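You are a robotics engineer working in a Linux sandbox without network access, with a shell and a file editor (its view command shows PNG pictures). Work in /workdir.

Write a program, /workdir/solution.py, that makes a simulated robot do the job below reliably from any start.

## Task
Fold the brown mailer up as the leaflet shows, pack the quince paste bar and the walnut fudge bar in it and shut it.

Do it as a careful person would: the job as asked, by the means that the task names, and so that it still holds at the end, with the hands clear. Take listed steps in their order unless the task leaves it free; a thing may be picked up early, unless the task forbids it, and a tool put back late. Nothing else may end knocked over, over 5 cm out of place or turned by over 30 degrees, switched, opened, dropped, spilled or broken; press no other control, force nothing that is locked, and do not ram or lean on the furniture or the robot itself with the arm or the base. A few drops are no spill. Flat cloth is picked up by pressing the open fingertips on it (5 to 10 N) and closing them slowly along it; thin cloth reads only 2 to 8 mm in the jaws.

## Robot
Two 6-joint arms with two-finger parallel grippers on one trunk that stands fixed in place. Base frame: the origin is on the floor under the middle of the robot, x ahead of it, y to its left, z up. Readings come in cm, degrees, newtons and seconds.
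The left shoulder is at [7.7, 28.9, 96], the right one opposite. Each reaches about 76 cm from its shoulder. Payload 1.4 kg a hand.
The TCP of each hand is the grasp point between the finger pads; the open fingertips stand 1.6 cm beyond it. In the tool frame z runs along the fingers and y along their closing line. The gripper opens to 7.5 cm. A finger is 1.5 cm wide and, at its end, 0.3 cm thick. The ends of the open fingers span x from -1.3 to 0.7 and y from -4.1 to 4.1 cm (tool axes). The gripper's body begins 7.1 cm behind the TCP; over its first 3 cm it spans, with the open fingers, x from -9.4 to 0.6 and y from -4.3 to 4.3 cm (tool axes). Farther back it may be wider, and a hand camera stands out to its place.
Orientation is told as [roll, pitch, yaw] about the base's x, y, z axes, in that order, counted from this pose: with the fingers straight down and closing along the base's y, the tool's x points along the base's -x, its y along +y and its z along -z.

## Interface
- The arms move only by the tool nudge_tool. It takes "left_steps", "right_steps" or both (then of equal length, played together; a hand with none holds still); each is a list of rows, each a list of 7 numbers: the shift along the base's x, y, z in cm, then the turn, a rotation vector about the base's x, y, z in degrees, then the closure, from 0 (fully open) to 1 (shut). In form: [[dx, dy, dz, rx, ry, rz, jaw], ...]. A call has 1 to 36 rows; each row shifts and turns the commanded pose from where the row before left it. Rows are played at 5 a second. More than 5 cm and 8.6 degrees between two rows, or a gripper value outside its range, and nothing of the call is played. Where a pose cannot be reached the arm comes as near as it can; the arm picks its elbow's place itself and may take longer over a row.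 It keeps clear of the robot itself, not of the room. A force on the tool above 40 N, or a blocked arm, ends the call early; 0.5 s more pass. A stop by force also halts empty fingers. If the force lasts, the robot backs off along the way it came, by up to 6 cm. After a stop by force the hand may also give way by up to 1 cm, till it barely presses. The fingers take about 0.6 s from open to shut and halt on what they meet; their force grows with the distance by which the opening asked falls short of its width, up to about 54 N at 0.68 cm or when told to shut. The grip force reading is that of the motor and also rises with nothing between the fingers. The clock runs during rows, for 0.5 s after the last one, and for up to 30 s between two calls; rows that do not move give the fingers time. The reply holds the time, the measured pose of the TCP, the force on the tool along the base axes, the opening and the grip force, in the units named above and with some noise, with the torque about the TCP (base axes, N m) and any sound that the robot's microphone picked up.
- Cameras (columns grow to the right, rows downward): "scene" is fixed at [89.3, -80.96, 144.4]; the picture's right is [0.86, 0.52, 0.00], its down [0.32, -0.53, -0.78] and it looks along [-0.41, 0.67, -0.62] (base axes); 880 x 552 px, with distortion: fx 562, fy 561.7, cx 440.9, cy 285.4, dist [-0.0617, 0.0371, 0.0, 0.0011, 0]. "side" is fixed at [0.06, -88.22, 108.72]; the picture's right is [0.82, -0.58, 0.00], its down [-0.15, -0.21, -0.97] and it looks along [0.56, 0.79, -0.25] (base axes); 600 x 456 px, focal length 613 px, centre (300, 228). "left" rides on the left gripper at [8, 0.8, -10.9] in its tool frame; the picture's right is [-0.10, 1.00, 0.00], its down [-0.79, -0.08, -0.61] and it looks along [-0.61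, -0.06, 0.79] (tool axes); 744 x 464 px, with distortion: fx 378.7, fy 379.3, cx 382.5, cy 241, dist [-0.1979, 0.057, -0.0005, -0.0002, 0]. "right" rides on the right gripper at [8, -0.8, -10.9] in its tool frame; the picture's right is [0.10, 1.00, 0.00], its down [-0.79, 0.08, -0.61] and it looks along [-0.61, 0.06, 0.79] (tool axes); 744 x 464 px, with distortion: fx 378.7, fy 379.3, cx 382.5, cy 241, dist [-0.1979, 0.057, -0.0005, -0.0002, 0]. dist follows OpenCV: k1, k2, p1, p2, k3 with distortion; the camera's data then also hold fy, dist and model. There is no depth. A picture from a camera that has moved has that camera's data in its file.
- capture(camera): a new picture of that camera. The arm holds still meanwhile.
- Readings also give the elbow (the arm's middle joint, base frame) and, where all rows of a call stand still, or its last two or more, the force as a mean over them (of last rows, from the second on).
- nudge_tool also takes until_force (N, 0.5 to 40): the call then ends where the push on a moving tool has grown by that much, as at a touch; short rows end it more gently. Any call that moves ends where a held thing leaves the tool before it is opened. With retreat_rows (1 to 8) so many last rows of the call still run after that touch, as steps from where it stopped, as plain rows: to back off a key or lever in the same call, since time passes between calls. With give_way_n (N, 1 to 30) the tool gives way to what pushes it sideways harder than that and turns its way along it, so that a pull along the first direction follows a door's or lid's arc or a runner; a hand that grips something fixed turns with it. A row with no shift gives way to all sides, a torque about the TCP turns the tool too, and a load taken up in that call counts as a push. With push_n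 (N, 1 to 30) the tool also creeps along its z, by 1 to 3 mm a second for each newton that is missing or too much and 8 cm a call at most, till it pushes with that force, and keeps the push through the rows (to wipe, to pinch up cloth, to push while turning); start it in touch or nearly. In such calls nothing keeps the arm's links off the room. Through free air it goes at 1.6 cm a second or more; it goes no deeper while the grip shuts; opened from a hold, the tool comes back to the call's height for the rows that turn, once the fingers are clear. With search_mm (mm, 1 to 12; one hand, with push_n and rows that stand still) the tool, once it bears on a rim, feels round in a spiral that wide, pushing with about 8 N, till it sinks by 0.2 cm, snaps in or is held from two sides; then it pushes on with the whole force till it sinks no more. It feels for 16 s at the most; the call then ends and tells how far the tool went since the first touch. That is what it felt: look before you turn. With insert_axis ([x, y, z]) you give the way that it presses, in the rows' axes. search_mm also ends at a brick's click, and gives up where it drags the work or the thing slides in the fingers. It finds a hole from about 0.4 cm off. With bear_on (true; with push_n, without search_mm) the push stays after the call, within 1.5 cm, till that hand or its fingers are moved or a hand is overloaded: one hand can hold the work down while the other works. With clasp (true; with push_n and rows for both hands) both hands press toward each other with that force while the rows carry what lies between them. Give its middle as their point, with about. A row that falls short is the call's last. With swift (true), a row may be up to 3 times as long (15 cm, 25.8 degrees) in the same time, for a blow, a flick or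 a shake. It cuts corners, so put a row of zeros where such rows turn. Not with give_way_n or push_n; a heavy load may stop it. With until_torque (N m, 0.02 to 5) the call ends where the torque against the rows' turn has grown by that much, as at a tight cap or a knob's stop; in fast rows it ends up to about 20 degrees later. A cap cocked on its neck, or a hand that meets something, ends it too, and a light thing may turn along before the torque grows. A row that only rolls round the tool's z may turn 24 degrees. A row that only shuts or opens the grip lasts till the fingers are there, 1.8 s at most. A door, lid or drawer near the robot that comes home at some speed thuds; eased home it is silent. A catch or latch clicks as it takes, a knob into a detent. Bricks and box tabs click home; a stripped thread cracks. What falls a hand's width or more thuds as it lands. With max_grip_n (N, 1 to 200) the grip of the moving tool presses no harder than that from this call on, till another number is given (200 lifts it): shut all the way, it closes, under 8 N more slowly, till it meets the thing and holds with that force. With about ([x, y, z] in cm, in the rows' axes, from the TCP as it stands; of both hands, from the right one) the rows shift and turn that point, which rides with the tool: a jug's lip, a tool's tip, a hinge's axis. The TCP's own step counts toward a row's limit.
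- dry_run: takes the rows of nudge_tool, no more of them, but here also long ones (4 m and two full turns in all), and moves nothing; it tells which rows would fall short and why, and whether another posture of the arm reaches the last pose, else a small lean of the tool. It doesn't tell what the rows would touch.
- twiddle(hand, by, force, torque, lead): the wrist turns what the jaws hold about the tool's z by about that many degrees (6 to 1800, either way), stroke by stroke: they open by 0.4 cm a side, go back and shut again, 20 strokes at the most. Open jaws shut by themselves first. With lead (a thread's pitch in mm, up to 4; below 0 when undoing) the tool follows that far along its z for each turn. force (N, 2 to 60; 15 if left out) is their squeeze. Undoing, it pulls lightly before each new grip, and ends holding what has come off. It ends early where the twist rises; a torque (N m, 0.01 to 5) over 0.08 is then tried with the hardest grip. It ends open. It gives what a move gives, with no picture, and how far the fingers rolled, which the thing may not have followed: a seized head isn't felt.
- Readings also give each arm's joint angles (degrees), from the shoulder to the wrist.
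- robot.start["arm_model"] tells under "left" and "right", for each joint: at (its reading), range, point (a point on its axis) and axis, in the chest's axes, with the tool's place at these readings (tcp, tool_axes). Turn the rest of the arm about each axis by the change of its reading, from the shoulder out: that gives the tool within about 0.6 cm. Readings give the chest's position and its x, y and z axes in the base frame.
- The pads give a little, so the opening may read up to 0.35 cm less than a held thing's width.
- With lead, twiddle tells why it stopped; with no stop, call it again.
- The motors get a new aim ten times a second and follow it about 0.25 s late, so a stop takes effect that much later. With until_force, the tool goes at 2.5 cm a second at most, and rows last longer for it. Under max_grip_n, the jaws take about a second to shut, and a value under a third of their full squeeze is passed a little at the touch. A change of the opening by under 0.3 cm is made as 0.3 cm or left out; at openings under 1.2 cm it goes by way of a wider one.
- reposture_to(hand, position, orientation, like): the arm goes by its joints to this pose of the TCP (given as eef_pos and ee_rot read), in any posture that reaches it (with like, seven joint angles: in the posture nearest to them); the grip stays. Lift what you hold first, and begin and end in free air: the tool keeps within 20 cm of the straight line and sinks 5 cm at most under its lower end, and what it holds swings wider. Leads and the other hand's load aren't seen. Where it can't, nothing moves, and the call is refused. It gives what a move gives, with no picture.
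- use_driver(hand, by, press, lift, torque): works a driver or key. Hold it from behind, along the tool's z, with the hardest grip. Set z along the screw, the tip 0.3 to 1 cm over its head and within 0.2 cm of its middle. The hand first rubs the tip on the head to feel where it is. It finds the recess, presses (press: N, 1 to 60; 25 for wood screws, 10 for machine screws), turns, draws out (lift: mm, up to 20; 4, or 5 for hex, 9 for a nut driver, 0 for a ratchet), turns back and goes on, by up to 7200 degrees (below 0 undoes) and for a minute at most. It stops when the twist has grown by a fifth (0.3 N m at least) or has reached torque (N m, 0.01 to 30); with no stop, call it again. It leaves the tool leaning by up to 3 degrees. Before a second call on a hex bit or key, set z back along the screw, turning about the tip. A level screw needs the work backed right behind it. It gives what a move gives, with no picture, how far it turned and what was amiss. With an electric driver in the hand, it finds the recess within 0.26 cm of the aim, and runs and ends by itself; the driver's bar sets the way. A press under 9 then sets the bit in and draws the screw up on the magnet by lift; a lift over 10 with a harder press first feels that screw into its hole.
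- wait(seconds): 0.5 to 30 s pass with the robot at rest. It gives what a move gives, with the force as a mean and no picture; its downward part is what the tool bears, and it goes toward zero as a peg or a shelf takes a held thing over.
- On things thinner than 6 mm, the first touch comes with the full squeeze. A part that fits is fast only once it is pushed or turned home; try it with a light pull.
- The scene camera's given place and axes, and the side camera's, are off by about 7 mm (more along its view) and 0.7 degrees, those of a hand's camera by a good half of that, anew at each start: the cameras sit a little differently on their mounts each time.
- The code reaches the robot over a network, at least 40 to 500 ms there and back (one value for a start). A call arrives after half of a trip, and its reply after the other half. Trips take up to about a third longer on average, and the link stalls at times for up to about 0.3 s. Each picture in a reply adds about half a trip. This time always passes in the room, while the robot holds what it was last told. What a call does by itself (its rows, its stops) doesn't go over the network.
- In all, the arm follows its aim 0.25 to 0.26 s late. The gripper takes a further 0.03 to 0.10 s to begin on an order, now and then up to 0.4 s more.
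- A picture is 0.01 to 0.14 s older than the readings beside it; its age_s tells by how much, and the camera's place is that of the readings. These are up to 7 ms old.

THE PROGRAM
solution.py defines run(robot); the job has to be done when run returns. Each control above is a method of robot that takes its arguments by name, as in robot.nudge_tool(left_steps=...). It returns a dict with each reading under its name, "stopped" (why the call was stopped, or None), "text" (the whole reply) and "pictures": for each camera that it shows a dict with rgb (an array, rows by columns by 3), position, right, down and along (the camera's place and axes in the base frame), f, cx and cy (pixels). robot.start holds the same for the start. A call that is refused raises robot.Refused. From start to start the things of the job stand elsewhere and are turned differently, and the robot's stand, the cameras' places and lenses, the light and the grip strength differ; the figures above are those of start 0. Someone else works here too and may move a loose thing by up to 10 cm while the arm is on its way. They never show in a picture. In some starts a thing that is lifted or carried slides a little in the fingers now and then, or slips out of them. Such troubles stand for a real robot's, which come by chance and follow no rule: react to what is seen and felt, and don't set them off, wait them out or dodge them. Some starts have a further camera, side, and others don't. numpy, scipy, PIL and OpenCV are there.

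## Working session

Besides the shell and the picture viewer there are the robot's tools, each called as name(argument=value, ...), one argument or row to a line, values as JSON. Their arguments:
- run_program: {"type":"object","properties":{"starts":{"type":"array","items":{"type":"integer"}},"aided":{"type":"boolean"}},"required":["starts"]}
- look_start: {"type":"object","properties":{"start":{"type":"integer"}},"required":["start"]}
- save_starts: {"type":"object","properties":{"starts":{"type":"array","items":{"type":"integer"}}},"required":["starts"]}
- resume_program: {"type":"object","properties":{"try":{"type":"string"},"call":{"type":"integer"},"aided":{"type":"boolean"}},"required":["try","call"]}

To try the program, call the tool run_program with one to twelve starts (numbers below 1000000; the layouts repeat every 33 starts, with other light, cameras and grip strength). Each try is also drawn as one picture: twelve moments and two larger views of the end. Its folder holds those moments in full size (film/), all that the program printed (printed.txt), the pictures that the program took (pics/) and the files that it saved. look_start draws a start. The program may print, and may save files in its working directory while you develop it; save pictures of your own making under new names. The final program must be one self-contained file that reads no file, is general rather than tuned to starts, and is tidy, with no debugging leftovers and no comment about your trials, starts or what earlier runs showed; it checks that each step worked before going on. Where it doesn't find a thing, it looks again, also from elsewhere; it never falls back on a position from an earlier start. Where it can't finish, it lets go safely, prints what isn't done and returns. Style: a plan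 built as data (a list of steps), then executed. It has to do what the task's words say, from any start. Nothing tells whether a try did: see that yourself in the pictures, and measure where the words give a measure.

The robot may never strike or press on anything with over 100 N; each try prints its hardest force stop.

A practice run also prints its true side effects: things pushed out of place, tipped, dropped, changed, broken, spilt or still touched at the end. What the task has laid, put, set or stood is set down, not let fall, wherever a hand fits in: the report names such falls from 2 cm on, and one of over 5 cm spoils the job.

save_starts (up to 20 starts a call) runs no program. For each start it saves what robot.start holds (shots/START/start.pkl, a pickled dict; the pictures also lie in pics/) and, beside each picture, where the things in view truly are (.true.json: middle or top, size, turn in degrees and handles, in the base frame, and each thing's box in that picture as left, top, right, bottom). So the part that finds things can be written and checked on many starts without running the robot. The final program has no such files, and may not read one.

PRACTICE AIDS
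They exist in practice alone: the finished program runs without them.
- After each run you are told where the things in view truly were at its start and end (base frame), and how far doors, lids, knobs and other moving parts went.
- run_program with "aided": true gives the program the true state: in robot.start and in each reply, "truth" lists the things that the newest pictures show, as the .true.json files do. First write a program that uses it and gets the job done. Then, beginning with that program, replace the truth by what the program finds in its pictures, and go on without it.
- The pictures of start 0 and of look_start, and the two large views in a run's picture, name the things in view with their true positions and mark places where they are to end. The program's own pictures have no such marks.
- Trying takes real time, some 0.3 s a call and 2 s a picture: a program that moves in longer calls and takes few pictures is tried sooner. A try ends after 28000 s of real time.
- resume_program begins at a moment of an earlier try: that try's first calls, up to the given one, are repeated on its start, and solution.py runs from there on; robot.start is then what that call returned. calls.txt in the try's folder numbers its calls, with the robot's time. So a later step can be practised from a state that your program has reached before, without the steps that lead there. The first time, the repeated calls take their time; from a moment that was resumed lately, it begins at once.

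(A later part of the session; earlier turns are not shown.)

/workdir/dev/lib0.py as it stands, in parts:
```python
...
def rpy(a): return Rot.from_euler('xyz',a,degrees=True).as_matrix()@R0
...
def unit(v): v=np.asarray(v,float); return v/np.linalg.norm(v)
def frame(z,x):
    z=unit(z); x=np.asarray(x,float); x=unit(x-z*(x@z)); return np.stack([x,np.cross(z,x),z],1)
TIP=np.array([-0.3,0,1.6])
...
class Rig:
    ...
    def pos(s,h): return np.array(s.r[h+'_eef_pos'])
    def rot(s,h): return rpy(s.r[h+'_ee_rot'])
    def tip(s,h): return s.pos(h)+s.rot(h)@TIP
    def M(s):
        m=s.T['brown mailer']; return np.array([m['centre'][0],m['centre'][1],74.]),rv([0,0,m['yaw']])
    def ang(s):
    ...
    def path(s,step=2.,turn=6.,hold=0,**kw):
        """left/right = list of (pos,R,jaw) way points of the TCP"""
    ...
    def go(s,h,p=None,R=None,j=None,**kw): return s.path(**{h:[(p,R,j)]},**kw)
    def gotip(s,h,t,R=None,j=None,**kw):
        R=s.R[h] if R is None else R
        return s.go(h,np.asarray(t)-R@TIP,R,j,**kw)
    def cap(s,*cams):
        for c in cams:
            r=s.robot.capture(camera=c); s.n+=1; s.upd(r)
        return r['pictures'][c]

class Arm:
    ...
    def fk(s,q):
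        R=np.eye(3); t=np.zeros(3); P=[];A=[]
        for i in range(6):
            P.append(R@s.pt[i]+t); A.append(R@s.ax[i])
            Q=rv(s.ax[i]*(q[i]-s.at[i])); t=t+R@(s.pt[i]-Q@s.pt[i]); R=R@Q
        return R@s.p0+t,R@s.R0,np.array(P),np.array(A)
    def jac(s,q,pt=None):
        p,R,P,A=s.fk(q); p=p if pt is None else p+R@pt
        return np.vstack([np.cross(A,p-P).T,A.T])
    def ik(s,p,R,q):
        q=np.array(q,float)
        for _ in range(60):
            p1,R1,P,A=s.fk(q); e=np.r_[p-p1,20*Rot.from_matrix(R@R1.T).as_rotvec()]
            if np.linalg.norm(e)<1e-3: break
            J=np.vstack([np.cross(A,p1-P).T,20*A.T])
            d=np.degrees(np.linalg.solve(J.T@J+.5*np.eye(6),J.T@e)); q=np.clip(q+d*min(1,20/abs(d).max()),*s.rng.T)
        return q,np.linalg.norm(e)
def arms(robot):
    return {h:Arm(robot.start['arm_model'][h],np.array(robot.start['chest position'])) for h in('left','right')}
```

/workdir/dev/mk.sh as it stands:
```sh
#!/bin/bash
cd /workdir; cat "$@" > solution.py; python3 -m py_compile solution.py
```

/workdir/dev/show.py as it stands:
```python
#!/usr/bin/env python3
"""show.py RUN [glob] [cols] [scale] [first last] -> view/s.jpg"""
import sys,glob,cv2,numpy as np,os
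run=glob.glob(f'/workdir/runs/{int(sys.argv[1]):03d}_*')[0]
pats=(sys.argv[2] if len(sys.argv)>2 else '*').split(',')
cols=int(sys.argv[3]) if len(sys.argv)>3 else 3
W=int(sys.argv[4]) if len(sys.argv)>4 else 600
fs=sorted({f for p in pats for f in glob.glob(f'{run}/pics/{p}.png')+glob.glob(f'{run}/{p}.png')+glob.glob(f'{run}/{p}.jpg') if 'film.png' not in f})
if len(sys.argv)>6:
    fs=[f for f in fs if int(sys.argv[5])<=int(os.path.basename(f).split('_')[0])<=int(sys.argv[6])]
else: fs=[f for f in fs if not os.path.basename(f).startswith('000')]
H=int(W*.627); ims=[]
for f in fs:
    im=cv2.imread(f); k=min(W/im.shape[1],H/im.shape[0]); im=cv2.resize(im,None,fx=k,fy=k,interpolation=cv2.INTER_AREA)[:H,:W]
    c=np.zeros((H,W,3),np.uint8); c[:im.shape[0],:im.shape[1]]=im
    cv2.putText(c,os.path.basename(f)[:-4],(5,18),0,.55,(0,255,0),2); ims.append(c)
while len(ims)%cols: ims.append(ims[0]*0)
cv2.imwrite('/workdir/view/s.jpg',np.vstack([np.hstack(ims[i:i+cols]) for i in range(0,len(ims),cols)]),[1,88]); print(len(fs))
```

run_program(
  starts=[30],
  aided=true,
)

```text
start 30: the program ran to its end; ended at 42 s after 33 calls; force stops 0; side effects: sweets box is still touched; picture: runs/010_start30/film.png
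truly, at the start (base frame, cm): brown mailer middle [41.5, 4.7, 74.1], turned -96.0 degrees; quince paste bar middle [42.7, 35.6, 74.9], turned -150.0 degrees; brown mailer inside top [41.9, 4.7, 74.3], turned -96.0 degrees; walnut fudge bar middle [43.7, -32.4, 74.8], turned -103.0 degrees; brown mailer right front ear middle [31.8, -5.8, 74.1], turned to -0.0 degrees (shut 90.0, open 0.0); brown mailer right wall top middle [39.8, -11.0, 74.1], turned to 0.0 degrees (shut 90.0, open 0.0); brown mailer right inner wall middle [39.5, -14.3, 74.1], turned to 0.0 degrees (shut 90.0, open 0.0); brown mailer right outer wall middle [40.2, -7.6, 74.1], turned to -0.0 degrees (shut 90.0, open 0.0); brown mailer left front ear middle [34.2, 17.1, 74.1], turned to -0.0 degrees (shut 90.0, open 0.0); brown mailer front wall middle [32.9, 5.7, 74.1], turned to 0.0 degrees (shut 90.0, open 0.0); brown mailer right back ear middle [48.8, -7.6, 74.1], turned to 0.0 degrees (shut 90.0, open 0.0); brown mailer left outer wall middle [42.8, 17.1, 74.1], turned to -0.0 degrees (shut 90.0, open 0.0); brown mailer left wall top middle [43.2, 20.4, 74.1], turned to 0.0 degrees (shut 90.0, open 0.0); brown mailer left inner wall middle [43.5, 23.7, 74.1], turned to 0.0 degrees (shut 90.0, open 0.0); brown mailer back wall middle [50.2, 3.8, 74.1], turned to -0.0 degrees (shut 90.0, open 0.0); brown mailer left back ear middle [51.3, 15.3, 74.1], turned to 0.0 degrees (shut 90.0, open 0.0)
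truly, at the end (base frame, cm): brown mailer middle [41.7, 4.6, 74.1], turned -95.0 degrees; quince paste bar middle [42.7, 35.6, 74.9], turned -150.0 degrees; brown mailer inside top [42.1, 4.5, 74.3], turned -95.0 degrees; walnut fudge bar middle [43.7, -32.4, 74.8], turned -103.0 degrees; brown mailer left outer wall middle [42.8, 16.9, 74.2], turned to 0.0 degrees (shut 90.0, open 0.0); brown mailer left back ear middle [51.3, 15.2, 74.2], turned to 0.0 degrees (shut 90.0, open 0.0); brown mailer front wall middle [33.1, 5.3, 74.2], turned to 0.0 degrees (shut 90.0, open 0.0); brown mailer right front ear middle [32.1, -6.1, 74.2], turned to 0.0 degrees (shut 90.0, open 0.0); brown mailer left wall top middle [43.1, 20.3, 74.2], turned to -0.0 degrees (shut 90.0, open 0.0); brown mailer back wall middle [50.4, 3.8, 74.1], turned to 0.0 degrees (shut 90.0, open 0.0); brown mailer right outer wall middle [40.6, -7.8, 74.2], turned to -0.0 degrees (shut 90.0, open 0.0); brown mailer left inner wall middle [43.4, 23.6, 74.2], turned to -0.0 degrees (shut 90.0, open 0.0); brown mailer left front ear middle [34.2, 16.8, 74.2], turned to 0.0 degrees (shut 90.0, open 0.0); brown mailer right wall top middle [40.3, -11.2, 74.2], turned to 0.0 degrees (shut 90.0, open 0.0); brown mailer left lid wing middle [59.9, 13.4, 74.2], turned to 0.0 degrees (shut 90.0, open 0.0); brown mailer lid middle [58.9, 3.0, 74.1], turned to -0.0 degrees (shut 90.0, open 0.0)
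truly, parts that move: brown mailer right front ear turns from 90 (shut) to 0 (open) degrees: -0 at the start, -0 to -0 on the way, 0 at the end; brown mailer right wall top turns from 90 (shut) to 0 (open) degrees: 0 at the start, 0 to 0 on the way, 0 at the end; brown mailer right inner wall turns from 90 (shut) to 0 (open) degrees: 0 at the start, 0 to 0 on the way, 0 at the end; brown mailer right outer wall turns from 90 (shut) to 0 (open) degrees: -0 at the start, -0 to -0 on the way, -0 at the end; brown mailer left front ear turns from 90 (shut) to 0 (open) degrees: -0 at the start, -0 to -0 on the way, 0 at the end; brown mailer front wall turns from 90 (shut) to 0 (open) degrees: 0 at the start, 0 to 0 on the way, 0 at the end; brown mailer right back ear turns from 90 (shut) to 0 (open) degrees: 0 at the start, 0 to 0 on the way, 0 at the end; brown mailer left outer wall turns from 90 (shut) to 0 (open) degrees: -0 at the start, -0 to -0 on the way, 0 at the end
down [  4.78 -12.22   0.19] [-2.3 -0.1  6.9] [ 0.4 -0.1 -0.1] y-96 t0 
push [  4.97 -10.79   0.2 ] [-2.2  0.5  1.6] [0.3 1.  0.2] y-95 t0 
5 [  4.97 -10.77   0.28] [-0.7 -0.9  0.3] [0.1 1.1 0.2] y-95 t0 
10 [  5.26 -10.76   0.36] [-1.   0.3 -1.2] [-0.4  1.2  0.1] y-95 t0 
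15 [  5.16 -10.51   0.99] [-0.6  0.1 -0.1] [-0.3  1.   0. ] y-95 t0 
20 [  5.08 -10.36   1.56] [-0.3 -0.2 -1. ] [-0.4  1.   0. ] y-95 t0 
30 [ 5.1  -9.99  2.55] [-0.4 -0.1 -1.3] [-0.4  0.8 -0. ] y-95 t0 
45 [ 5.12 -9.06  4.19] [ 1.   0.3 -0.4] [-0.5  0.5 -0.2] y-95 t0 
60 [ 5.05 -8.18  4.47] [-1.  -1.8  1. ] [-0.2 -0.  -0.3] y-95 t0 
  back [ 4.73 -9.86  2.18] [-0.5 -0.3  1. ] [ 0.4 -0.1  0.2] y-95 t0 
75 [ 5.34 -7.15  3.94] [ 0.5  0.2 -0.9] [-1.   0.4 -0.3] y-95 t0 
  back [ 4.98 -9.62  2.65] [1.4 0.3 1. ] [-0.2  0.3  0.2] y-95 t0 
90 [ 5.03 -5.68  4.7 ] [-1.9 -2.4  0.8] [-0.3 -0.1 -0.3] y-95 t0 
  back [ 5.08 -8.72  3.25] [ 1.4  1.9 -0.5] [-0.6  0.7  0.2] y-95 t0 
105 [ 4.92 -4.32  4.89] [-1.8 -0.6  1. ] [ 0.3 -0.5 -0.1] y-95 t0 
  back [ 5.4  -7.73  3.74] [ 1.7  1.5 -1.5] [-0.6  0.7  0.3] y-95 t0 
120 [ 5.06 -3.24  4.3 ] [-1.8 -1.9  0.6] [ 0.1 -0.4 -0.2] y-95 t0 
  back [ 5.01 -6.38  4.42] [ 1.   2.4 -0.3] [-0.2  0.3  0.3] y-95 t0 
135 [ 5.34 -2.45  3.5 ] [-1.9 -1.7  0.4] [-0.3 -0.1 -0.3] y-95 t0 
  back [ 4.95 -5.02  4.35] [ 1.7  1.1 -0.5] [-0.1  0.2  0.3] y-95 t0
```

```bash
cd /workdir; dev/show.py 10 '*right' 2 744 1 22
```

```text
3
```

View /workdir/view/s.jpg

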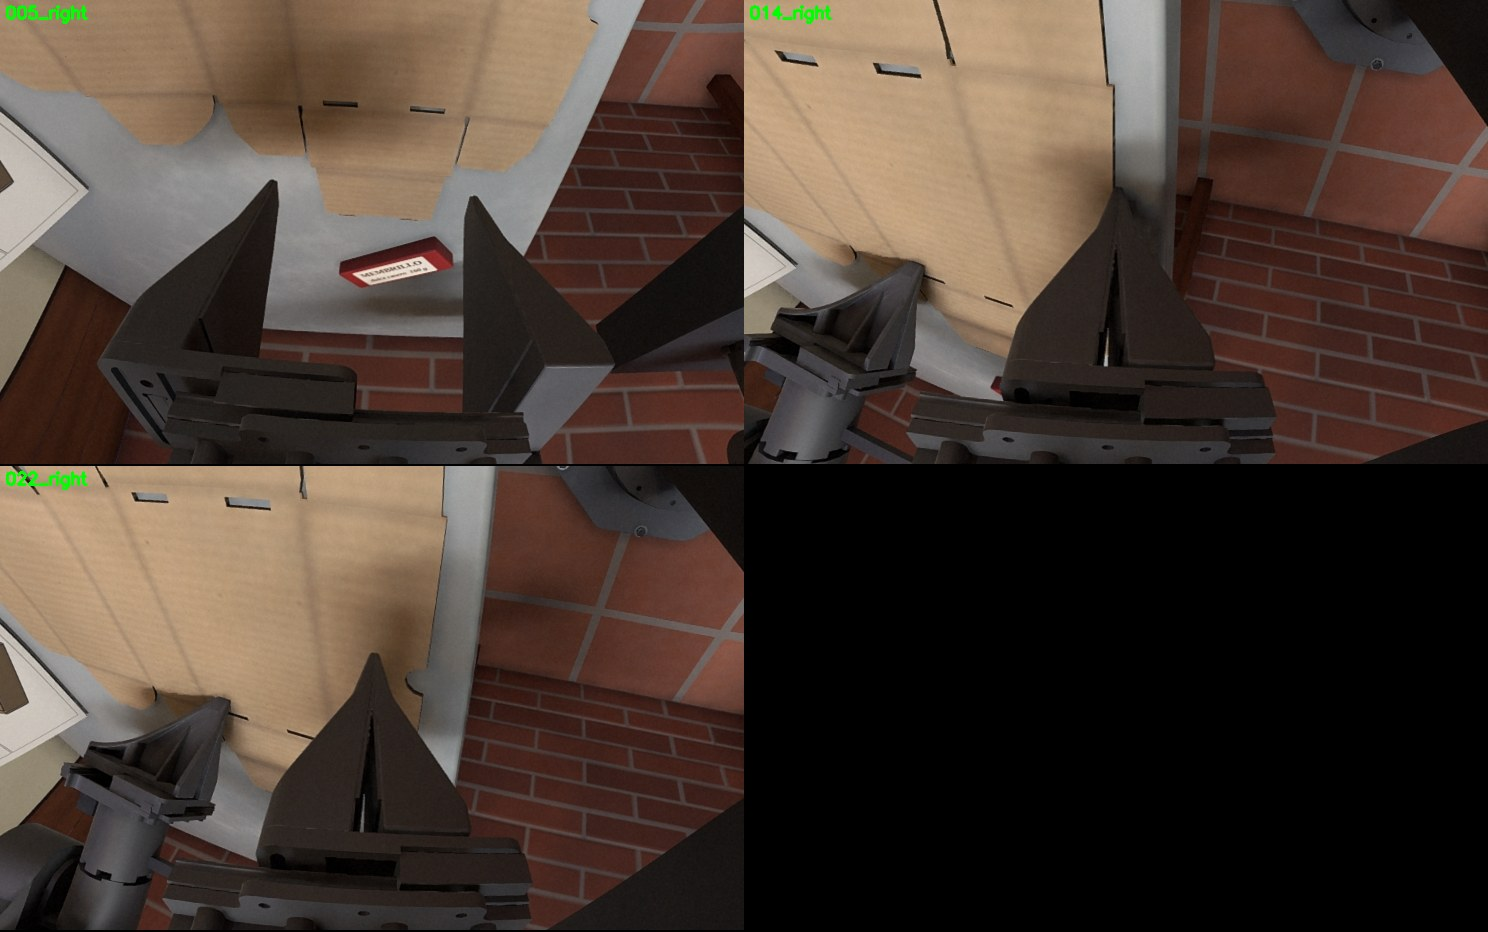

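```bash
cd /workdir; cat >> dev/lib0.py <<'E'
KP=np.array([80,80,80,10,10,10.])
def lean(g,h,p,R,F,pt=TIP):
    """command pose at which the tool, held at (p,R), pushes with F at pt"""
    A=g.A[h]; q,e=A.ik(p,R,np.array(g.r[h+'_joint angles'])[A.J])
    if e>.1: print('  IK',h,e,q)
    dq=np.degrees(A.jac(q,pt)[:3].T@np.asarray(F,float)/100/KP)
    p1,R1=A.fk(q+dq)[:2]; p0,R0_=A.fk(q)[:2]
    return p+p1-p0,R1@R0_.T@R
def push(g,h,t,R,F,j=None,pt=TIP,**kw):
    return g.go(h,*lean(g,h,np.asarray(t)-R@pt,R,F,pt),j,**kw)
E
cat > dev/e2.py <<'E'
def run(robot):
    g=Rig(robot); g.A=arms(robot)
    c,Rm=g.M()
    W=lambda u,v,z: c+Rm@np.array([u,v,z],float)
    D=lambda u,v,z: Rm@np.array([u,v,z],float)
    def rep(t,h='right'): print(t,Rm.T@(g.tip(h)-c),np.array(g.r[h+'_ft_force']).round(0),g.ang()[19:])
    Rl=frame(D(0.5,0,-1),D(0,-1,0))
    Rr=frame(D(-0.2,0.3,-1),D(1,0,0))
    g.path(left=[(W(1,4,10)-Rl@TIP,Rl,1)],right=[(W(3,-12.2,10)-Rr@TIP,Rr,1)])
    g.gotip('left',W(1,4,1.5)); g.gotip('left',W(1,4,0)); push(g,'left',W(1,4,0.3),Rl,[0,0,-15]); rep('hold','left')
    g.gotip('right',W(3,-12.2,1.5)); g.gotip('right',W(3,-12.2,-0.35)); rep('down')
    push(g,'right',W(3,-11,0.1),Rr,D(0,6,-2)); rep('push'); g.cap('right')
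    for a in (3,6,10,15,20,30,45):
        r=5.3; s,k=np.sin(np.radians(a)),np.cos(np.radians(a))
        push(g,'right',W(3,-5.65-r*k,0.4+6.1*s),Rr,D(0,k,-s)*(6 if a<25 else 3)); rep(a)
    g.cap('right','scene')
    for a in (60,75,90,105,120,135):
        def P(a,off): 
            a=np.radians(a); r=4.8
            return W(3,-5-r*np.cos(a)-off*np.sin(a),r*np.sin(a)-off*np.cos(a))
        g.gotip('right',P(a,0)); rep(a)
        g.gotip('right',P(a-35,0.5)); rep('  back')
        if g.T['brown mailer front wall']['now']<5: break
    g.cap('right','scene')
E
dev/mk.sh dev/lib0.py dev/e2.py
```

```text
(no output)
```

run_program(
  starts=[30],
  aided=true,
)

```text
start 30: the program ran to its end; ended at 24 s after 21 calls; force stops 0; side effects: sweets box is still touched; picture: runs/011_start30/film.png
truly, at the start (base frame, cm): brown mailer middle [41.5, 4.7, 74.1], turned -96.0 degrees; quince paste bar middle [42.7, 35.6, 74.9], turned -150.0 degrees; brown mailer inside top [41.9, 4.7, 74.3], turned -96.0 degrees; walnut fudge bar middle [43.7, -32.4, 74.8], turned -103.0 degrees; brown mailer right front ear middle [31.8, -5.8, 74.1], turned to -0.0 degrees (shut 90.0, open 0.0); brown mailer right wall top middle [39.8, -11.0, 74.1], turned to 0.0 degrees (shut 90.0, open 0.0); brown mailer right inner wall middle [39.5, -14.3, 74.1], turned to 0.0 degrees (shut 90.0, open 0.0); brown mailer right outer wall middle [40.2, -7.6, 74.1], turned to -0.0 degrees (shut 90.0, open 0.0); brown mailer left front ear middle [34.2, 17.1, 74.1], turned to -0.0 degrees (shut 90.0, open 0.0); brown mailer front wall middle [32.9, 5.7, 74.1], turned to 0.0 degrees (shut 90.0, open 0.0); brown mailer right back ear middle [48.8, -7.6, 74.1],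 turned to 0.0 degrees (shut 90.0, open 0.0); brown mailer left outer wall middle [42.8, 17.1, 74.1], turned to -0.0 degrees (shut 90.0, open 0.0); brown mailer left wall top middle [43.2, 20.4, 74.1], turned to 0.0 degrees (shut 90.0, open 0.0); brown mailer left inner wall middle [43.5, 23.7, 74.1], turned to 0.0 degrees (shut 90.0, open 0.0); brown mailer back wall middle [50.2, 3.8, 74.1], turned to -0.0 degrees (shut 90.0, open 0.0); brown mailer left back ear middle [51.3, 15.3, 74.1], turned to 0.0 degrees (shut 90.0, open 0.0)
truly, at the end (base frame, cm): brown mailer middle [41.7, 4.8, 74.1], turned -96.0 degrees; quince paste bar middle [42.7, 35.6, 74.9], turned -150.0 degrees; brown mailer inside top [42.1, 4.7, 74.3], turned -96.0 degrees; walnut fudge bar middle [43.7, -32.4, 74.8], turned -103.0 degrees; brown mailer front wall middle [33.1, 5.6, 74.2], turned to 0.5 degrees (shut 90.0, open 0.0); brown mailer back wall middle [50.4, 3.9, 74.1], turned to 0.0 degrees (shut 90.0, open 0.0); brown mailer right front ear middle [32.1, -5.9, 74.2], turned to 0.0 degrees (shut 90.0, open 0.0); brown mailer left back ear middle [51.3, 15.4, 74.2], turned to 0.0 degrees (shut 90.0, open 0.0); brown mailer left outer wall middle [42.9, 17.1, 74.2], turned to 0.0 degrees (shut 90.0, open 0.0); brown mailer right back ear middle [49.1, -7.5, 74.2], turned to 0.0 degrees (shut 90.0, open 0.0); brown mailer right outer wall middle [40.5, -7.6, 74.2], turned to 0.0 degrees (shut 90.0, open 0.0); brown mailer lid middle [58.9, 3.1, 74.1], turned to -0.0 degrees (shut 90.0, open 0.0); brown mailer left front ear middle [34.3, 17.0, 74.2], turned to 0.0 degrees (shut 90.0, open 0.0); brown mailer left wall top middle [43.2, 20.5, 74.2], turned to -0.0 degrees (shut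 90.0, open 0.0); brown mailer right wall top middle [40.2, -11.0, 74.2], turned to -0.0 degrees (shut 90.0, open 0.0); brown mailer left lid wing middle [59.9, 13.5, 74.2], turned to 0.0 degrees (shut 90.0, open 0.0)
truly, parts that move: brown mailer right front ear turns from 90 (shut) to 0 (open) degrees: -0 at the start, -0 to -0 on the way, 0 at the end; brown mailer right wall top turns from 90 (shut) to 0 (open) degrees: 0 at the start, 0 to 0 on the way, -0 at the end; brown mailer right inner wall turns from 90 (shut) to 0 (open) degrees: 0 at the start, 0 to 0 on the way, 0 at the end; brown mailer right outer wall turns from 90 (shut) to 0 (open) degrees: -0 at the start, -0 to -0 on the way, 0 at the end; brown mailer left front ear turns from 90 (shut) to 0 (open) degrees: -0 at the start, -0 to -0 on the way, 0 at the end; brown mailer front wall turns from 90 (shut) to 0 (open) degrees: 0 at the start, 0 to 0.7 on the way, 0.5 at the end; brown mailer right back ear turns from 90 (shut) to 0 (open) degrees: 0 at the start, 0 to 0 on the way, 0 at the end; brown mailer left outer wall turns from 90 (shut) to 0 (open) degrees: -0 at the start, -0 to -0 on the way, 0 at the end
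hold [0.84 3.93 0.04] [ 0. -2. 14.] y-96 t0 
down [  2.7  -12.11   0.22] [-1. -1.  6.] y-96 t0 
push [  2.96 -10.72   0.24] [-8. -1.  6.] y-96 t0 
3 [  3.03 -10.63   0.42] [-6. -2. -1.] y-96 t0 
6 [  3.05 -10.63   0.48] [-5.  2. -2.] y-96 t0 
10 [ 3.33 -8.5   1.54] [ 0. -0. -1.] y-96 t0 
15 [ 3.23 -8.33  1.99] [ 1.  3. -2.] y-96 t0 
20 [ 3.14 -8.26  2.48] [-0.  1. -2.] y-96 t0 
30 [ 3.72 -9.3   2.91] [ 1.  1. -0.] y-96 t0 
45 [ 3.68 -8.97  3.88] [-0. -1. -1.] y-96 t0 
60 [ 2.88 -7.39  4.37] [-1. -2. -1.] y-96 t0 
  back [ 2.83 -9.29  1.98] [ 1. -0.  1.] y-96 t0
```

```bash
cd /workdir; cat > dev/e2.py <<'E'
def run(robot):
    g=Rig(robot); g.A=arms(robot)
    c,Rm=g.M()
    W=lambda u,v,z: c+Rm@np.array([u,v,z],float)
    D=lambda u,v,z: Rm@np.array([u,v,z],float)
    def rep(t,h='right'): print(t,(Rm.T@(g.tip(h)-c)).round(1),np.array(g.r[h+'_ft_force']).round(0),g.ang()[19:])
    Rl=frame(D(0.5,0,-1),D(0,-1,0))
    g.path(left=[(W(3,0,10)-Rl@TIP,Rl,1)],right=[(W(24,0,10),frame(D(0,0,-1),D(0,-1,0)),1)])
    g.gotip('left',W(3,0,1.5)); g.gotip('left',W(3,0,0)); push(g,'left',W(3,0,0.3),Rl,[0,0,-15])
    for tilt,jaw,x in ((20,1,D(0,-1,0)),(45,1,D(0,-1,0)),(15,1,D(-1,0,0)*0+D(0,-1,0)+D(1,0,0)),(45,0,D(0,-1,0))):
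        Rr=frame(D(-np.tan(np.radians(tilt)),0,-1),x)
        pt=TIP+[0,(1-jaw)*3.9*np.sign((Rr.T@D(1,0,0))[1]),0]
        def rep(t,h='right'): print(t,(Rm.T@(g.pos(h)+g.rot(h)@pt-c)).round(1),np.array(g.r[h+'_ft_force']).round(0),g.ang()[19:])
        push(g,'right',W(23.7,0,4),Rr,[0,0,0],jaw,pt); push(g,'right',W(23.7,0,-0.1),Rr,[0,0,0],jaw,pt); rep('down %d'%tilt)
        push(g,'right',W(22,0,0.1),Rr,D(-6,0,-1.5),jaw,pt); rep('push'); g.cap('right')
        for z in (0.4,0.8,1.5):
            push(g,'right',W(22,0,z),Rr,D(-5,0,0.5),jaw,pt); rep(z)
        if max(g.T['brown mailer right %s'%k]['now'] for k in('outer wall','inner wall','wall top'))>3: break
        push(g,'right',W(22,0,4),Rr,[0,0,0],jaw,pt)
    g.cap('right','scene')
E
dev/mk.sh dev/lib0.py dev/e2.py
```

```text
(no output)
```

run_program(
  starts=[30],
  aided=true,
)

```text
start 30: the program ran to its end; ended at 48 s after 38 calls; force stops 0; side effects: sweets box is still touched; picture: runs/012_start30/film.png
truly, at the start (base frame, cm): brown mailer middle [41.5, 4.7, 74.1], turned -96.0 degrees; quince paste bar middle [42.7, 35.6, 74.9], turned -150.0 degrees; brown mailer inside top [41.9, 4.7, 74.3], turned -96.0 degrees; walnut fudge bar middle [43.7, -32.4, 74.8], turned -103.0 degrees; brown mailer right front ear middle [31.8, -5.8, 74.1], turned to -0.0 degrees (shut 90.0, open 0.0); brown mailer right wall top middle [39.8, -11.0, 74.1], turned to 0.0 degrees (shut 90.0, open 0.0); brown mailer right inner wall middle [39.5, -14.3, 74.1], turned to 0.0 degrees (shut 90.0, open 0.0); brown mailer right outer wall middle [40.2, -7.6, 74.1], turned to -0.0 degrees (shut 90.0, open 0.0); brown mailer left front ear middle [34.2, 17.1, 74.1], turned to -0.0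 degrees (shut 90.0, open 0.0); brown mailer front wall middle [32.9, 5.7, 74.1], turned to 0.0 degrees (shut 90.0, open 0.0); brown mailer right back ear middle [48.8, -7.6, 74.1], turned to 0.0 degrees (shut 90.0, open 0.0); brown mailer left outer wall middle [42.8, 17.1, 74.1], turned to -0.0 degrees (shut 90.0, open 0.0); brown mailer left wall top middle [43.2, 20.4, 74.1], turned to 0.0 degrees (shut 90.0, open 0.0); brown mailer left inner wall middle [43.5, 23.7, 74.1], turned to 0.0 degrees (shut 90.0, open 0.0); brown mailer back wall middle [50.2, 3.8, 74.1], turned to -0.0 degrees (shut 90.0, open 0.0); brown mailer left back ear middle [51.3, 15.3, 74.1], turned to 0.0 degrees (shut 90.0, open 0.0)
truly, at the end (base frame, cm): brown mailer middle [41.5, 4.7, 74.1], turned -96.0 degrees; quince paste bar middle [42.7, 35.6, 74.9], turned -150.0 degrees; brown mailer inside top [41.9, 4.7, 74.3], turned -96.0 degrees; walnut fudge bar middle [43.7, -32.4, 74.8], turned -103.0 degrees; brown mailer right inner wall middle [39.5, -14.3, 74.1], turned to -0.0 degrees (shut 90.0, open 0.0); brown mailer right wall top middle [39.8, -10.9, 74.1], turned to -0.0 degrees (shut 90.0, open 0.0); brown mailer back wall middle [50.2, 3.8, 74.1], turned to 0.0 degrees (shut 90.0, open 0.0); brown mailer front wall middle [32.9, 5.7, 74.1], turned to 0.0 degrees (shut 90.0, open 0.0); brown mailer right outer wall middle [40.2, -7.6, 74.1], turned to 0.0 degrees (shut 90.0, open 0.0); brown mailer right back ear middle [48.8, -7.6, 74.2], turned to 0.0 degrees (shut 90.0, open 0.0); brown mailer right front ear middle [31.8, -5.8, 74.1], turned to 0.0 degrees (shut 90.0, open 0.0); brown mailer left outer wall middle [42.8, 17.1, 74.1], turned to 0.0 degrees (shut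 90.0, open 0.0); brown mailer left back ear middle [51.3, 15.3, 74.2], turned to 0.0 degrees (shut 90.0, open 0.0); brown mailer left front ear middle [34.2, 17.1, 74.2], turned to 0.0 degrees (shut 90.0, open 0.0); brown mailer lid middle [58.7, 2.9, 74.1], turned to -0.0 degrees (shut 90.0, open 0.0); brown mailer left wall top middle [43.2, 20.4, 74.1], turned to -0.0 degrees (shut 90.0, open 0.0)
truly, parts that move: brown mailer right front ear turns from 90 (shut) to 0 (open) degrees: -0 at the start, -0 to -0 on the way, 0 at the end; brown mailer right wall top turns from 90 (shut) to 0 (open) degrees: 0 at the start, 0 to 0 on the way, -0 at the end; brown mailer right inner wall turns from 90 (shut) to 0 (open) degrees: 0 at the start, 0 to 0 on the way, -0 at the end; brown mailer right outer wall turns from 90 (shut) to 0 (open) degrees: -0 at the start, -0 to -0 on the way, 0 at the end; brown mailer left front ear turns from 90 (shut) to 0 (open) degrees: -0 at the start, -0 to -0 on the way, 0 at the end; brown mailer front wall turns from 90 (shut) to 0 (open) degrees: 0 at the start, 0 to 0 on the way, 0 at the end; brown mailer right back ear turns from 90 (shut) to 0 (open) degrees: 0 at the start, 0 to 0 on the way, 0 at the end; brown mailer left outer wall turns from 90 (shut) to 0 (open) degrees: -0 at the start, -0 to -0 on the way, 0 at the end
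down 20 [23.6  0.3  0.1] [1. 1. 2.] y-96 t0 
push [19.7 -0.1  0.7] [-2. -1.  1.] y-96 t0 
0.4 [19.6  0.1  1. ] [ 2.  0. -1.] y-96 t0 
0.8 [19.7 -0.2  1. ] [-0.  0. -1.] y-96 t0 
1.5 [19.7 -0.1  1.7] [-1.  1. -1.] y-96 t0 
down 45 [23.6  0.1  0.1] [-1.  1.  1.] y-96 t0 
push [20.6 -0.1  0.8] [ 0. -1. -0.] y-96 t0 
0.4 [20.5 -0.2  1. ] [ 1. -0. -0.] y-96 t0 
0.8 [20.5 -0.2  1.4] [ 1. -1. -1.] y-96 t0 
1.5 [20.5 -0.1  2.2] [ 1.  0. -1.] y-96 t0 
down 15 [23.5  0.2  0.2] [ 0. -1.  1.] y-96 t0 
push [19.2  0.7  0.7] [-2. -1.  1.] y-96 t0 
0.4 [19.3  0.6  0.8] [ 0.  1. -1.] y-96 t0 
0.8 [19.3  0.4  0.8] [ 0. -1. -1.] y-96 t0 
1.5 [19.4  0.4  1.6] [ 0.  1. -2.] y-96 t0 
down 45 [23.7  0.3  0.1] [-1.  1.  0.] y-96 t0 
push [20.2  0.1  0.9] [ 0. -0. -0.] y-96 t0 
0.4 [20.2 -0.1  1. ] [ 0. -0. -0.] y-96 t0 
0.8 [20.2 -0.2  1.3] [ 1. -0. -1.] y-96 t0 
1.5 [20.3 -0.1  2.1] [ 0. -0. -2.] y-96 t0
```

```bash
cd /workdir; python3 - <<'E'
s=open('/workdir/dev/e2.py').read()
s=s.replace("""push(g,'right',W(23.7,0,-0.1),Rr,[0,0,0],jaw,pt); rep('down %d'%tilt)
        push(g,'right',W(22,0,0.1),Rr,D(-6,0,-1.5),jaw,pt); rep('push'); g.cap('right')""","""push(g,'right',W(23.7,0,0),Rr,[0,0,-3],jaw,pt); rep('down %d'%tilt)
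        push(g,'right',W(21.3,0,0),Rr,D(-1.5,0,-3),jaw,pt,step=.5); rep('slide')
        t=g.pos('right')+g.rot('right')@pt
        push(g,'right',t,Rr,D(-6,0,-2),jaw,pt,step=.5); rep('push'); g.cap('right')""")
s=s.replace("push(g,'right',W(22,0,z),Rr,D(-5,0,0.5),jaw,pt); rep(z)","push(g,'right',t+[0,0,z],Rr,D(-5,0,0),jaw,pt,step=.3); rep(z)")
open('/workdir/dev/e2.py','w').write(s)
E
dev/mk.sh dev/lib0.py dev/e2.py
```

```text
(no output)
```

run_program(
  starts=[30],
  aided=true,
)

```text
start 30: the program ran to its end; ended at 32 s after 23 calls; force stops 0; side effects: sweets box is still touched; sweets box right inner is still touched; picture: runs/013_start30/film.png
truly, at the start (base frame, cm): brown mailer middle [41.5, 4.7, 74.1], turned -96.0 degrees; quince paste bar middle [42.7, 35.6, 74.9], turned -150.0 degrees; brown mailer inside top [41.9, 4.7, 74.3], turned -96.0 degrees; walnut fudge bar middle [43.7, -32.4, 74.8], turned -103.0 degrees; brown mailer right front ear middle [31.8, -5.8, 74.1], turned to -0.0 degrees (shut 90.0, open 0.0); brown mailer right wall top middle [39.8, -11.0, 74.1], turned to 0.0 degrees (shut 90.0, open 0.0); brown mailer right inner wall middle [39.5, -14.3, 74.1], turned to 0.0 degrees (shut 90.0, open 0.0); brown mailer right outer wall middle [40.2, -7.6, 74.1], turned to -0.0 degrees (shut 90.0, open 0.0); brown mailer left front ear middle [34.2, 17.1, 74.1], turned to -0.0 degrees (shut 90.0, open 0.0); brown mailer front wall middle [32.9, 5.7, 74.1], turned to 0.0 degrees (shut 90.0, open 0.0); brown mailer right back ear middle [48.8, -7.6, 74.1], turned to 0.0 degrees (shut 90.0, open 0.0); brown mailer left outer wall middle [42.8, 17.1, 74.1], turned to -0.0 degrees (shut 90.0,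 open 0.0); brown mailer left wall top middle [43.2, 20.4, 74.1], turned to 0.0 degrees (shut 90.0, open 0.0); brown mailer left inner wall middle [43.5, 23.7, 74.1], turned to 0.0 degrees (shut 90.0, open 0.0); brown mailer back wall middle [50.2, 3.8, 74.1], turned to -0.0 degrees (shut 90.0, open 0.0); brown mailer left back ear middle [51.3, 15.3, 74.1], turned to 0.0 degrees (shut 90.0, open 0.0)
truly, at the end (base frame, cm): brown mailer middle [41.5, 4.8, 74.1], turned -96.0 degrees; quince paste bar middle [42.7, 35.6, 74.9], turned -150.0 degrees; brown mailer inside top [41.9, 4.7, 74.3], turned -96.0 degrees; walnut fudge bar middle [43.7, -32.4, 74.8], turned -103.0 degrees; brown mailer right inner wall middle [39.5, -14.2, 75.1], turned to 2.3 degrees (shut 90.0, open 0.0); brown mailer right wall top middle [39.9, -10.9, 74.6], turned to 2.6 degrees (shut 90.0, open 0.0); brown mailer front wall middle [32.9, 5.7, 74.2], turned to 0.0 degrees (shut 90.0, open 0.0); brown mailer back wall middle [50.2, 3.8, 74.1], turned to 0.0 degrees (shut 90.0, open 0.0); brown mailer right outer wall middle [40.2, -7.6, 74.4], turned to 3.8 degrees (shut 90.0, open 0.0); brown mailer right back ear middle [48.8, -7.6, 74.2], turned to 0.0 degrees (shut 90.0, open 0.0); brown mailer right front ear middle [31.8, -5.8, 74.2], turned to 0.0 degrees (shut 90.0, open 0.0); brown mailer left outer wall middle [42.8, 17.1, 74.2], turned to 0.0 degrees (shut 90.0, open 0.0); brown mailer left back ear middle [51.3, 15.3, 74.2], turned to 0.0 degrees (shut 90.0, open 0.0); brown mailer left front ear middle [34.2, 17.1, 74.2], turned to 0.0 degrees (shut 90.0, open 0.0); brown mailer lid middle [58.7, 2.9, 74.1], turned to -0.0 degrees (shut 90.0, open 0.0); brown mailer left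 wall top middle [43.2, 20.5, 74.2], turned to -0.0 degrees (shut 90.0, open 0.0)
truly, parts that move: brown mailer right front ear turns from 90 (shut) to 0 (open) degrees: -0 at the start, -0 to -0 on the way, 0 at the end; brown mailer right wall top turns from 90 (shut) to 0 (open) degrees: 0 at the start, 0 to 2.6 on the way, 2.6 at the end; brown mailer right inner wall turns from 90 (shut) to 0 (open) degrees: 0 at the start, 0 to 2.3 on the way, 2.3 at the end; brown mailer right outer wall turns from 90 (shut) to 0 (open) degrees: -0 at the start, -0 to 3.8 on the way, 3.8 at the end; brown mailer left front ear turns from 90 (shut) to 0 (open) degrees: -0 at the start, -0 to -0 on the way, 0 at the end; brown mailer front wall turns from 90 (shut) to 0 (open) degrees: 0 at the start, 0 to 0 on the way, 0 at the end; brown mailer right back ear turns from 90 (shut) to 0 (open) degrees: 0 at the start, 0 to 0 on the way, 0 at the end; brown mailer left outer wall turns from 90 (shut) to 0 (open) degrees: -0 at the start, -0 to -0 on the way, 0 at the end
down 20 [23.9 -0.1 -0.1] [-1. -1.  6.] y-96 t0 
slide [22.1 -0.3 -0.1] [-1. -4.  4.] y-96 t0 
push [22.1 -0.3 -0.1] [ 0. -5.  2.] y-96 t0 
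0.4 [22.1 -0.3 -0.1] [-1. -4. -1.] y-96 t0 
0.8 [22.1 -0.3  0.1] [ 0. -3. -0.] y-96 t0 
1.5 [22.1 -0.3  0.7] [-1. -3. -1.] y-96 t0 Rin=1 Rtop=2 Rout=2
down 45 [23.9  0.1 -0.2] [-0. -0.  4.] y-96 t0 Rin=1 Rtop=1
slide [21.8  0.5 -0.2] [ 0. -4.  4.] y-96 t0 Rin=1 Rtop=1
push [21.7  0.5 -0.1] [-4. -5.  2.] y-96 t0 Rin=1 Rtop=1
0.4 [21.7  0.6 -0.1] [-2. -3. -0.] y-96 t0 Rin=1 Rtop=1
0.8 [21.7  0.6  0.2] [ 0. -5. -2.] y-96 t0 Rin=1 Rtop=1 Rout=2
1.5 [21.6  0.6  0.9] [ 2. -3. -1.] y-96 t0 Rin=2 Rtop=3 Rout=4
```

```bash
cd /workdir; cat > dev/e2.py <<'E'
def run(robot):
    g=Rig(robot); g.A=arms(robot)
    c,Rm=g.M()
    W=lambda u,v,z: c+Rm@np.array([u,v,z],float)
    D=lambda u,v,z: Rm@np.array([u,v,z],float)
    Rl=frame(D(0.7,0,-1),D(0,-1,0))
    g.path(left=[(W(-3,0,10)-Rl@TIP,Rl,1)],right=[(W(24,0,10),frame(D(0,0,-1),D(0,-1,0)),1)])
    g.gotip('left',W(-3,0,1.5)); g.gotip('left',W(-3,0,0)); push(g,'left',W(-3,0,0.3),Rl,[0,0,-15])
    Rr=frame(D(-1,0,-1),D(0,-1,0))
    def rep(t,h='right'): print(t,(Rm.T@(g.tip(h)-c)).round(1),(Rm.T@np.array(g.r.get(h+'_mean force',[0,0,0]))).round(1),g.ang()[19:])
    push(g,'right',W(23.7,0,4),Rr,[0,0,0]); push(g,'right',W(23.7,0,0),Rr,[0,0,-3])
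    push(g,'right',W(21.3,0,0),Rr,D(-1.5,0,-3),step=.5)
    t=g.tip('right')
    push(g,'right',t,Rr,D(-6,0,-2),step=.5)
    push(g,'right',t+[0,0,2],Rr,D(-5,0,0),step=.3); push(g,'right',t+[0,0,4],Rr,D(-3,0,0),step=.3,hold=3); rep('lift')
    g.gotip('right',W(24,0,3),hold=3); rep('free')
    Rr=frame(D(-1.7,0,-1),D(0,-1,0))
    g.gotip('right',W(24,0,.6),Rr);g.gotip('right',W(20.8,0,.5),Rr,hold=3); rep('under')
    def end():
        T=g.T['brown mailer right inner wall']; h=np.array(T['handles'][0]); d=unit(h-np.array(T['pivot'])); n=np.cross(d,D(0,1,0)); return h-d*.5,n,d
    for k in range(9):
        for i in range(2):
            h,n,d=end(); g.gotip('right',h+n*1.8,hold=3,step=1)
        rep('in'); h,n,d=end()
        g.gotip('right',h-n*5 if k else h-n*2,hold=3,step=1); rep('   out')
        if k in(2,5,8): g.cap('scene')
    robot.wait(seconds=20); g.cap('scene'); rep('later')
E
dev/mk.sh dev/lib0.py dev/e2.py
```

```text
(no output)
```

run_program(
  starts=[30],
  aided=true,
)

```text
start 30: the program ran to its end; ended at 110 s after 45 calls; force stops 1, the hardest at 40 N; side effects: sweets box is still touched; sweets box right inner is still touched; fudge bar is still touched; picture: runs/014_start30/film.png
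truly, at the start (base frame, cm): brown mailer middle [41.5, 4.7, 74.1], turned -96.0 degrees; quince paste bar middle [42.7, 35.6, 74.9], turned -150.0 degrees; brown mailer inside top [41.9, 4.7, 74.3], turned -96.0 degrees; walnut fudge bar middle [43.7, -32.4, 74.8], turned -103.0 degrees; brown mailer right front ear middle [31.8, -5.8, 74.1], turned to -0.0 degrees (shut 90.0, open 0.0); brown mailer right wall top middle [39.8, -11.0, 74.1], turned to 0.0 degrees (shut 90.0, open 0.0); brown mailer right inner wall middle [39.5, -14.3, 74.1], turned to 0.0 degrees (shut 90.0, open 0.0); brown mailer right outer wall middle [40.2, -7.6, 74.1], turned to -0.0 degrees (shut 90.0, open 0.0); brown mailer left front ear middle [34.2, 17.1, 74.1], turned to -0.0 degrees (shut 90.0, open 0.0); brown mailer front wall middle [32.9, 5.7, 74.1], turned to 0.0 degrees (shut 90.0, open 0.0); brown mailer right back ear middle [48.8, -7.6, 74.1], turned to 0.0 degrees (shut 90.0, open 0.0); brown mailer left outer wall middle [42.8, 17.1, 74.1], turned to -0.0 degrees (shut 90.0, open 0.0); brown mailer left wall top middle [43.2, 20.4, 74.1], turned to 0.0 degrees (shut 90.0, open 0.0); brown mailer left inner wall middle [43.5, 23.7, 74.1], turned to 0.0 degrees (shut 90.0, open 0.0); brown mailer back wall middle [50.2, 3.8, 74.1], turned to -0.0 degrees (shut 90.0, open 0.0); brown mailer left back ear middle [51.3, 15.3, 74.1], turned to 0.0 degrees (shut 90.0, open 0.0)
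truly, at the end (base frame, cm): brown mailer middle [42.1, 5.2, 74.1], turned -95.0 degrees; quince paste bar middle [42.7, 35.6, 74.9], turned -150.0 degrees; brown mailer inside top [42.5, 5.2, 74.3], turned -95.0 degrees; walnut fudge bar middle [49.0, -30.4, 74.8], turned -105.0 degrees; brown mailer right inner wall middle [40.5, -13.9, 74.1], turned to 0.0 degrees (shut 90.0, open 0.0); brown mailer right wall top middle [40.7, -10.5, 74.2], turned to -0.0 degrees (shut 90.0, open 0.0); brown mailer left outer wall middle [43.1, 17.6, 74.2], turned to 0.0 degrees (shut 90.0, open 0.0); brown mailer front wall middle [33.4, 5.9, 74.2], turned to 0.0 degrees (shut 90.0, open 0.0); brown mailer right outer wall middle [41.0, -7.2, 74.2], turned to 0.0 degrees (shut 90.0, open 0.0); brown mailer back wall middle [50.7, 4.5, 74.1], turned to -0.0 degrees (shut 90.0, open 0.0); brown mailer left front ear middle [34.5, 17.4, 74.2], turned to 0.0 degrees (shut 90.0, open 0.0); brown mailer left back ear middle [51.5, 15.9, 74.2], turned to 0.0 degrees (shut 90.0, open 0.0); brown mailer left wall top middle [43.4, 20.9, 74.2], turned to -0.0 degrees (shut 90.0, open 0.0); brown mailer right front ear middle [32.6, -5.5, 74.2], turned to 0.0 degrees (shut 90.0, open 0.0); brown mailer right back ear middle [49.6, -7.0, 74.2], turned to 0.0 degrees (shut 90.0, open 0.0); brown mailer left inner wall middle [43.6, 24.2, 74.2], turned to -0.0 degrees (shut 90.0, open 0.0)
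truly, parts that move: brown mailer right front ear turns from 90 (shut) to 0 (open) degrees: -0 at the start, -0 to -0 on the way, 0 at the end; brown mailer right wall top turns from 90 (shut) to 0 (open) degrees: 0 at the start, 0 to 0 on the way, -0 at the end; brown mailer right inner wall turns from 90 (shut) to 0 (open) degrees: 0 at the start, 0 to 0 on the way, 0 at the end; brown mailer right outer wall turns from 90 (shut) to 0 (open) degrees: -0 at the start, -0 to -0 on the way, 0 at the end; brown mailer left front ear turns from 90 (shut) to 0 (open) degrees: -0 at the start, -0 to -0 on the way, 0 at the end; brown mailer front wall turns from 90 (shut) to 0 (open) degrees: 0 at the start, 0 to 0 on the way, 0 at the end; brown mailer right back ear turns from 90 (shut) to 0 (open) degrees: 0 at the start, 0 to 0 on the way, 0 at the end; brown mailer left outer wall turns from 90 (shut) to 0 (open) degrees: -0 at the start, -0 to -0 on the way, 0 at the end
 [ 0.7  0.6 -1. ] y-96 t0 
  EXTRA {'stops so far': '1, the hardest at 40 N', 'stopped in row 4 (right hand)': 'the force on the tool passed its limit at 40 N (the readings are from after the stop); the commanded pose is now the measured one'}
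  STOP stopped in row 4 (right hand): the force on the tool passed its limit at 40 N (the readings are from after the stop); the commanded pose is now the measured one
   out [20.9  0.2  0.7] [0. 0. 0.] y-96 t0 
  EXTRA {'stops so far': '1, the hardest at 40 N'}
  EXTRA {'stops so far': '1, the hardest at 40 N'}
in [20.9 -0.1  1.6] [ 0.2  1.2 -1.1] y-96 t0 
  EXTRA {'stops so far': '1, the hardest at 40 N'}
   out [19.9  1.7  0.9] [ 4.1 -9.1 25.4] y-96 t0 
  EXTRA {'stops so far': '1, the hardest at 40 N'}
  EXTRA {'stops so far': '1, the hardest at 40 N'}
in [20.7 -0.2  1.6] [ 0.3  0.8 -1. ] y-96 t0 
  EXTRA {'stops so far': '1, the hardest at 40 N'}
   out [19.7  2.2  0.3] [ 2.  -7.1 22.4] y-95 t0 
  EXTRA {'stops so far': '1, the hardest at 40 N'}
  EXTRA {'stops so far': '1, the hardest at 40 N'}
in [20.6 -0.2  1.7] [ 0.6  1.3 -1.6] y-96 t0 
  EXTRA {'stops so far': '1, the hardest at 40 N'}
   out [20.1  0.2  0.1] [  4.8 -11.2  25. ] y-96 t0 
  EXTRA {'stops so far': '1, the hardest at 40 N'}
  EXTRA {'stops so far': '1, the hardest at 40 N'}
in [20.6  0.2  1.5] [-0.2  0.5 -0.9] y-96 t0 
  EXTRA {'stops so far': '1, the hardest at 40 N'}
   out [20.1  0.6  0. ] [ 4.3 -8.1 23.1] y-96 t0 
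  EXTRA {'stops so far': '1, the hardest at 40 N'}
  EXTRA {'stops so far': '1, the hardest at 40 N'}
in [20.6  0.1  1.7] [ 0.5  1.2 -1.4] y-96 t0 
  EXTRA {'stops so far': '1, the hardest at 40 N'}
   out [20.1  0.5  0. ] [ 5.7 -8.5 22.8] y-95 t0 
  EXTRA {'stops so far': '1, the hardest at 40 N'}
  EXTRA {'stops so far': '1, the hardest at 40 N'}
in [20.5  0.4  1.7] [ 0.1  1.4 -1.2] y-95 t0 
  EXTRA {'stops so far': '1, the hardest at 40 N'}
   out [20.1  0.8  0. ] [ 5.8 -9.4 23.8] y-95 t0 
  EXTRA {'stops so far': '1, the hardest at 40 N'}
  EXTRA {'stops so far': '1, the hardest at 40 N'}
in [20.3  0.4  1.8] [ 0.1  1.5 -1.3] y-95 t0 
  EXTRA {'stops so far': '1, the hardest at 40 N'}
   out [19.8  0.9  0. ] [ 6.3 -9.6 23.8] y-95 t0 
  EXTRA {'stops so far': '1, the hardest at 40 N'}
  EXTRA {'stops so far': '1, the hardest at 40 N'}
in [20.3  0.6  1.9] [ 0.2  1.2 -1.3] y-95 t0 
  EXTRA {'stops so far': '1, the hardest at 40 N'}
   out [19.7  0.9  0. ] [ 5.3 -7.6 21.3] y-95 t0 
later [19.7  0.9  0. ] [ 5.3 -7.6 21.3] y-95 t0
```

```bash
cd /workdir; head -8 runs/014*/printed.txt; python3 - <<'E'
exec(open('/workdir/dev/lib0.py').read())
import glob
log,am=pickle.load(open(glob.glob('/workdir/runs/014_*/log.pkl')[0],'rb'))
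for e in log[3:13]:
    r=e['r']; T={t['name']:t for t in r['truth']}
    print(np.array(r['right_eef_pos'])+rpy(r['right_ee_rot'])@TIP,e['cmd']['right'][0]+e['cmd']['right'][1]@TIP,r['right_ft_force'],T.get('brown mailer right inner wall',{}).get('now'),T['walnut fudge bar']['centre'])
E
```

```text
lift [20.8 -0.1  3.9] [-0.3 -0.  -1.1] y-96 t0 
free [23.8  0.2  3.2] [-0.7 -1.2  0.8] y-96 t0 
under [21.1  0.5  0.4] [1.7 1.3 0.7] y-96 t0 
in [21.1  0.1  1.5] [ 0.7  0.6 -1. ] y-96 t0 
  EXTRA {'stops so far': '1, the hardest at 40 N', 'stopped in row 4 (right hand)': 'the force on the tool passed its limit at 40 N (the readings are from after the stop); the commanded pose is now the measured one'}
  STOP stopped in row 4 (right hand): the force on the tool passed its limit at 40 N (the readings are from after the stop); the commanded pose is now the measured one
   out [20.9  0.2  0.7] [0. 0. 0.] y-96 t0 
  EXTRA {'stops so far': '1, the hardest at 40 N'}
[ 38.98 -19.05  82.73] [ 39.29 -19.2   82.4 ] [-0.7, -0.5, 0.5] -0.0 [43.7, -32.4, 74.8]
[ 39.28 -18.83  78.34] [ 39.02 -18.87  78.  ] [0.7, 0.3, 0.5] -0.0 [43.7, -32.4, 74.8]
[ 38.98 -19.21  73.83] [ 38.77 -19.39  73.05] [-1.3, -0.9, 3.2] -0.0 [43.7, -32.4, 74.8]
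[ 39.59 -17.08  73.81] [ 38.99 -16.57  73.29] [-0.2, -3.1, 3.7] 0.0 [43.7, -32.4, 74.8]
[ 39.64 -16.97  73.87] [ 39.37 -15.65  74.26] [-1.9, -4.4, 1.4] 0.0 [43.7, -32.4, 74.8]
[ 39.2  -15.73  76.11] [ 39.55 -15.61  76.75] [-0.4, -0.3, -2.9] 0.0 [43.7, -32.4, 74.8]
[ 39.19 -15.99  77.9 ] [ 39.57 -16.19  78.37] [-1.0, 0.8, -0.7] 0.0 [43.7, -32.4, 74.8]
[ 39.23 -19.03  77.24] [ 38.99 -19.17  77.  ] [-1.6, 0.5, 0.0] 0.0 [43.7, -32.4, 74.8]
[ 38.95 -19.05  74.64] [ 38.99 -19.17  74.6 ] [-1.9, 1.4, 0.0] 0.0 [43.7, -32.4, 74.8]
[ 39.8  -16.32  74.4 ] [ 39.33 -15.99  74.5 ] [1.9, -0.5, 0.3] 0.0 [43.8, -31.8, 74.8]
```

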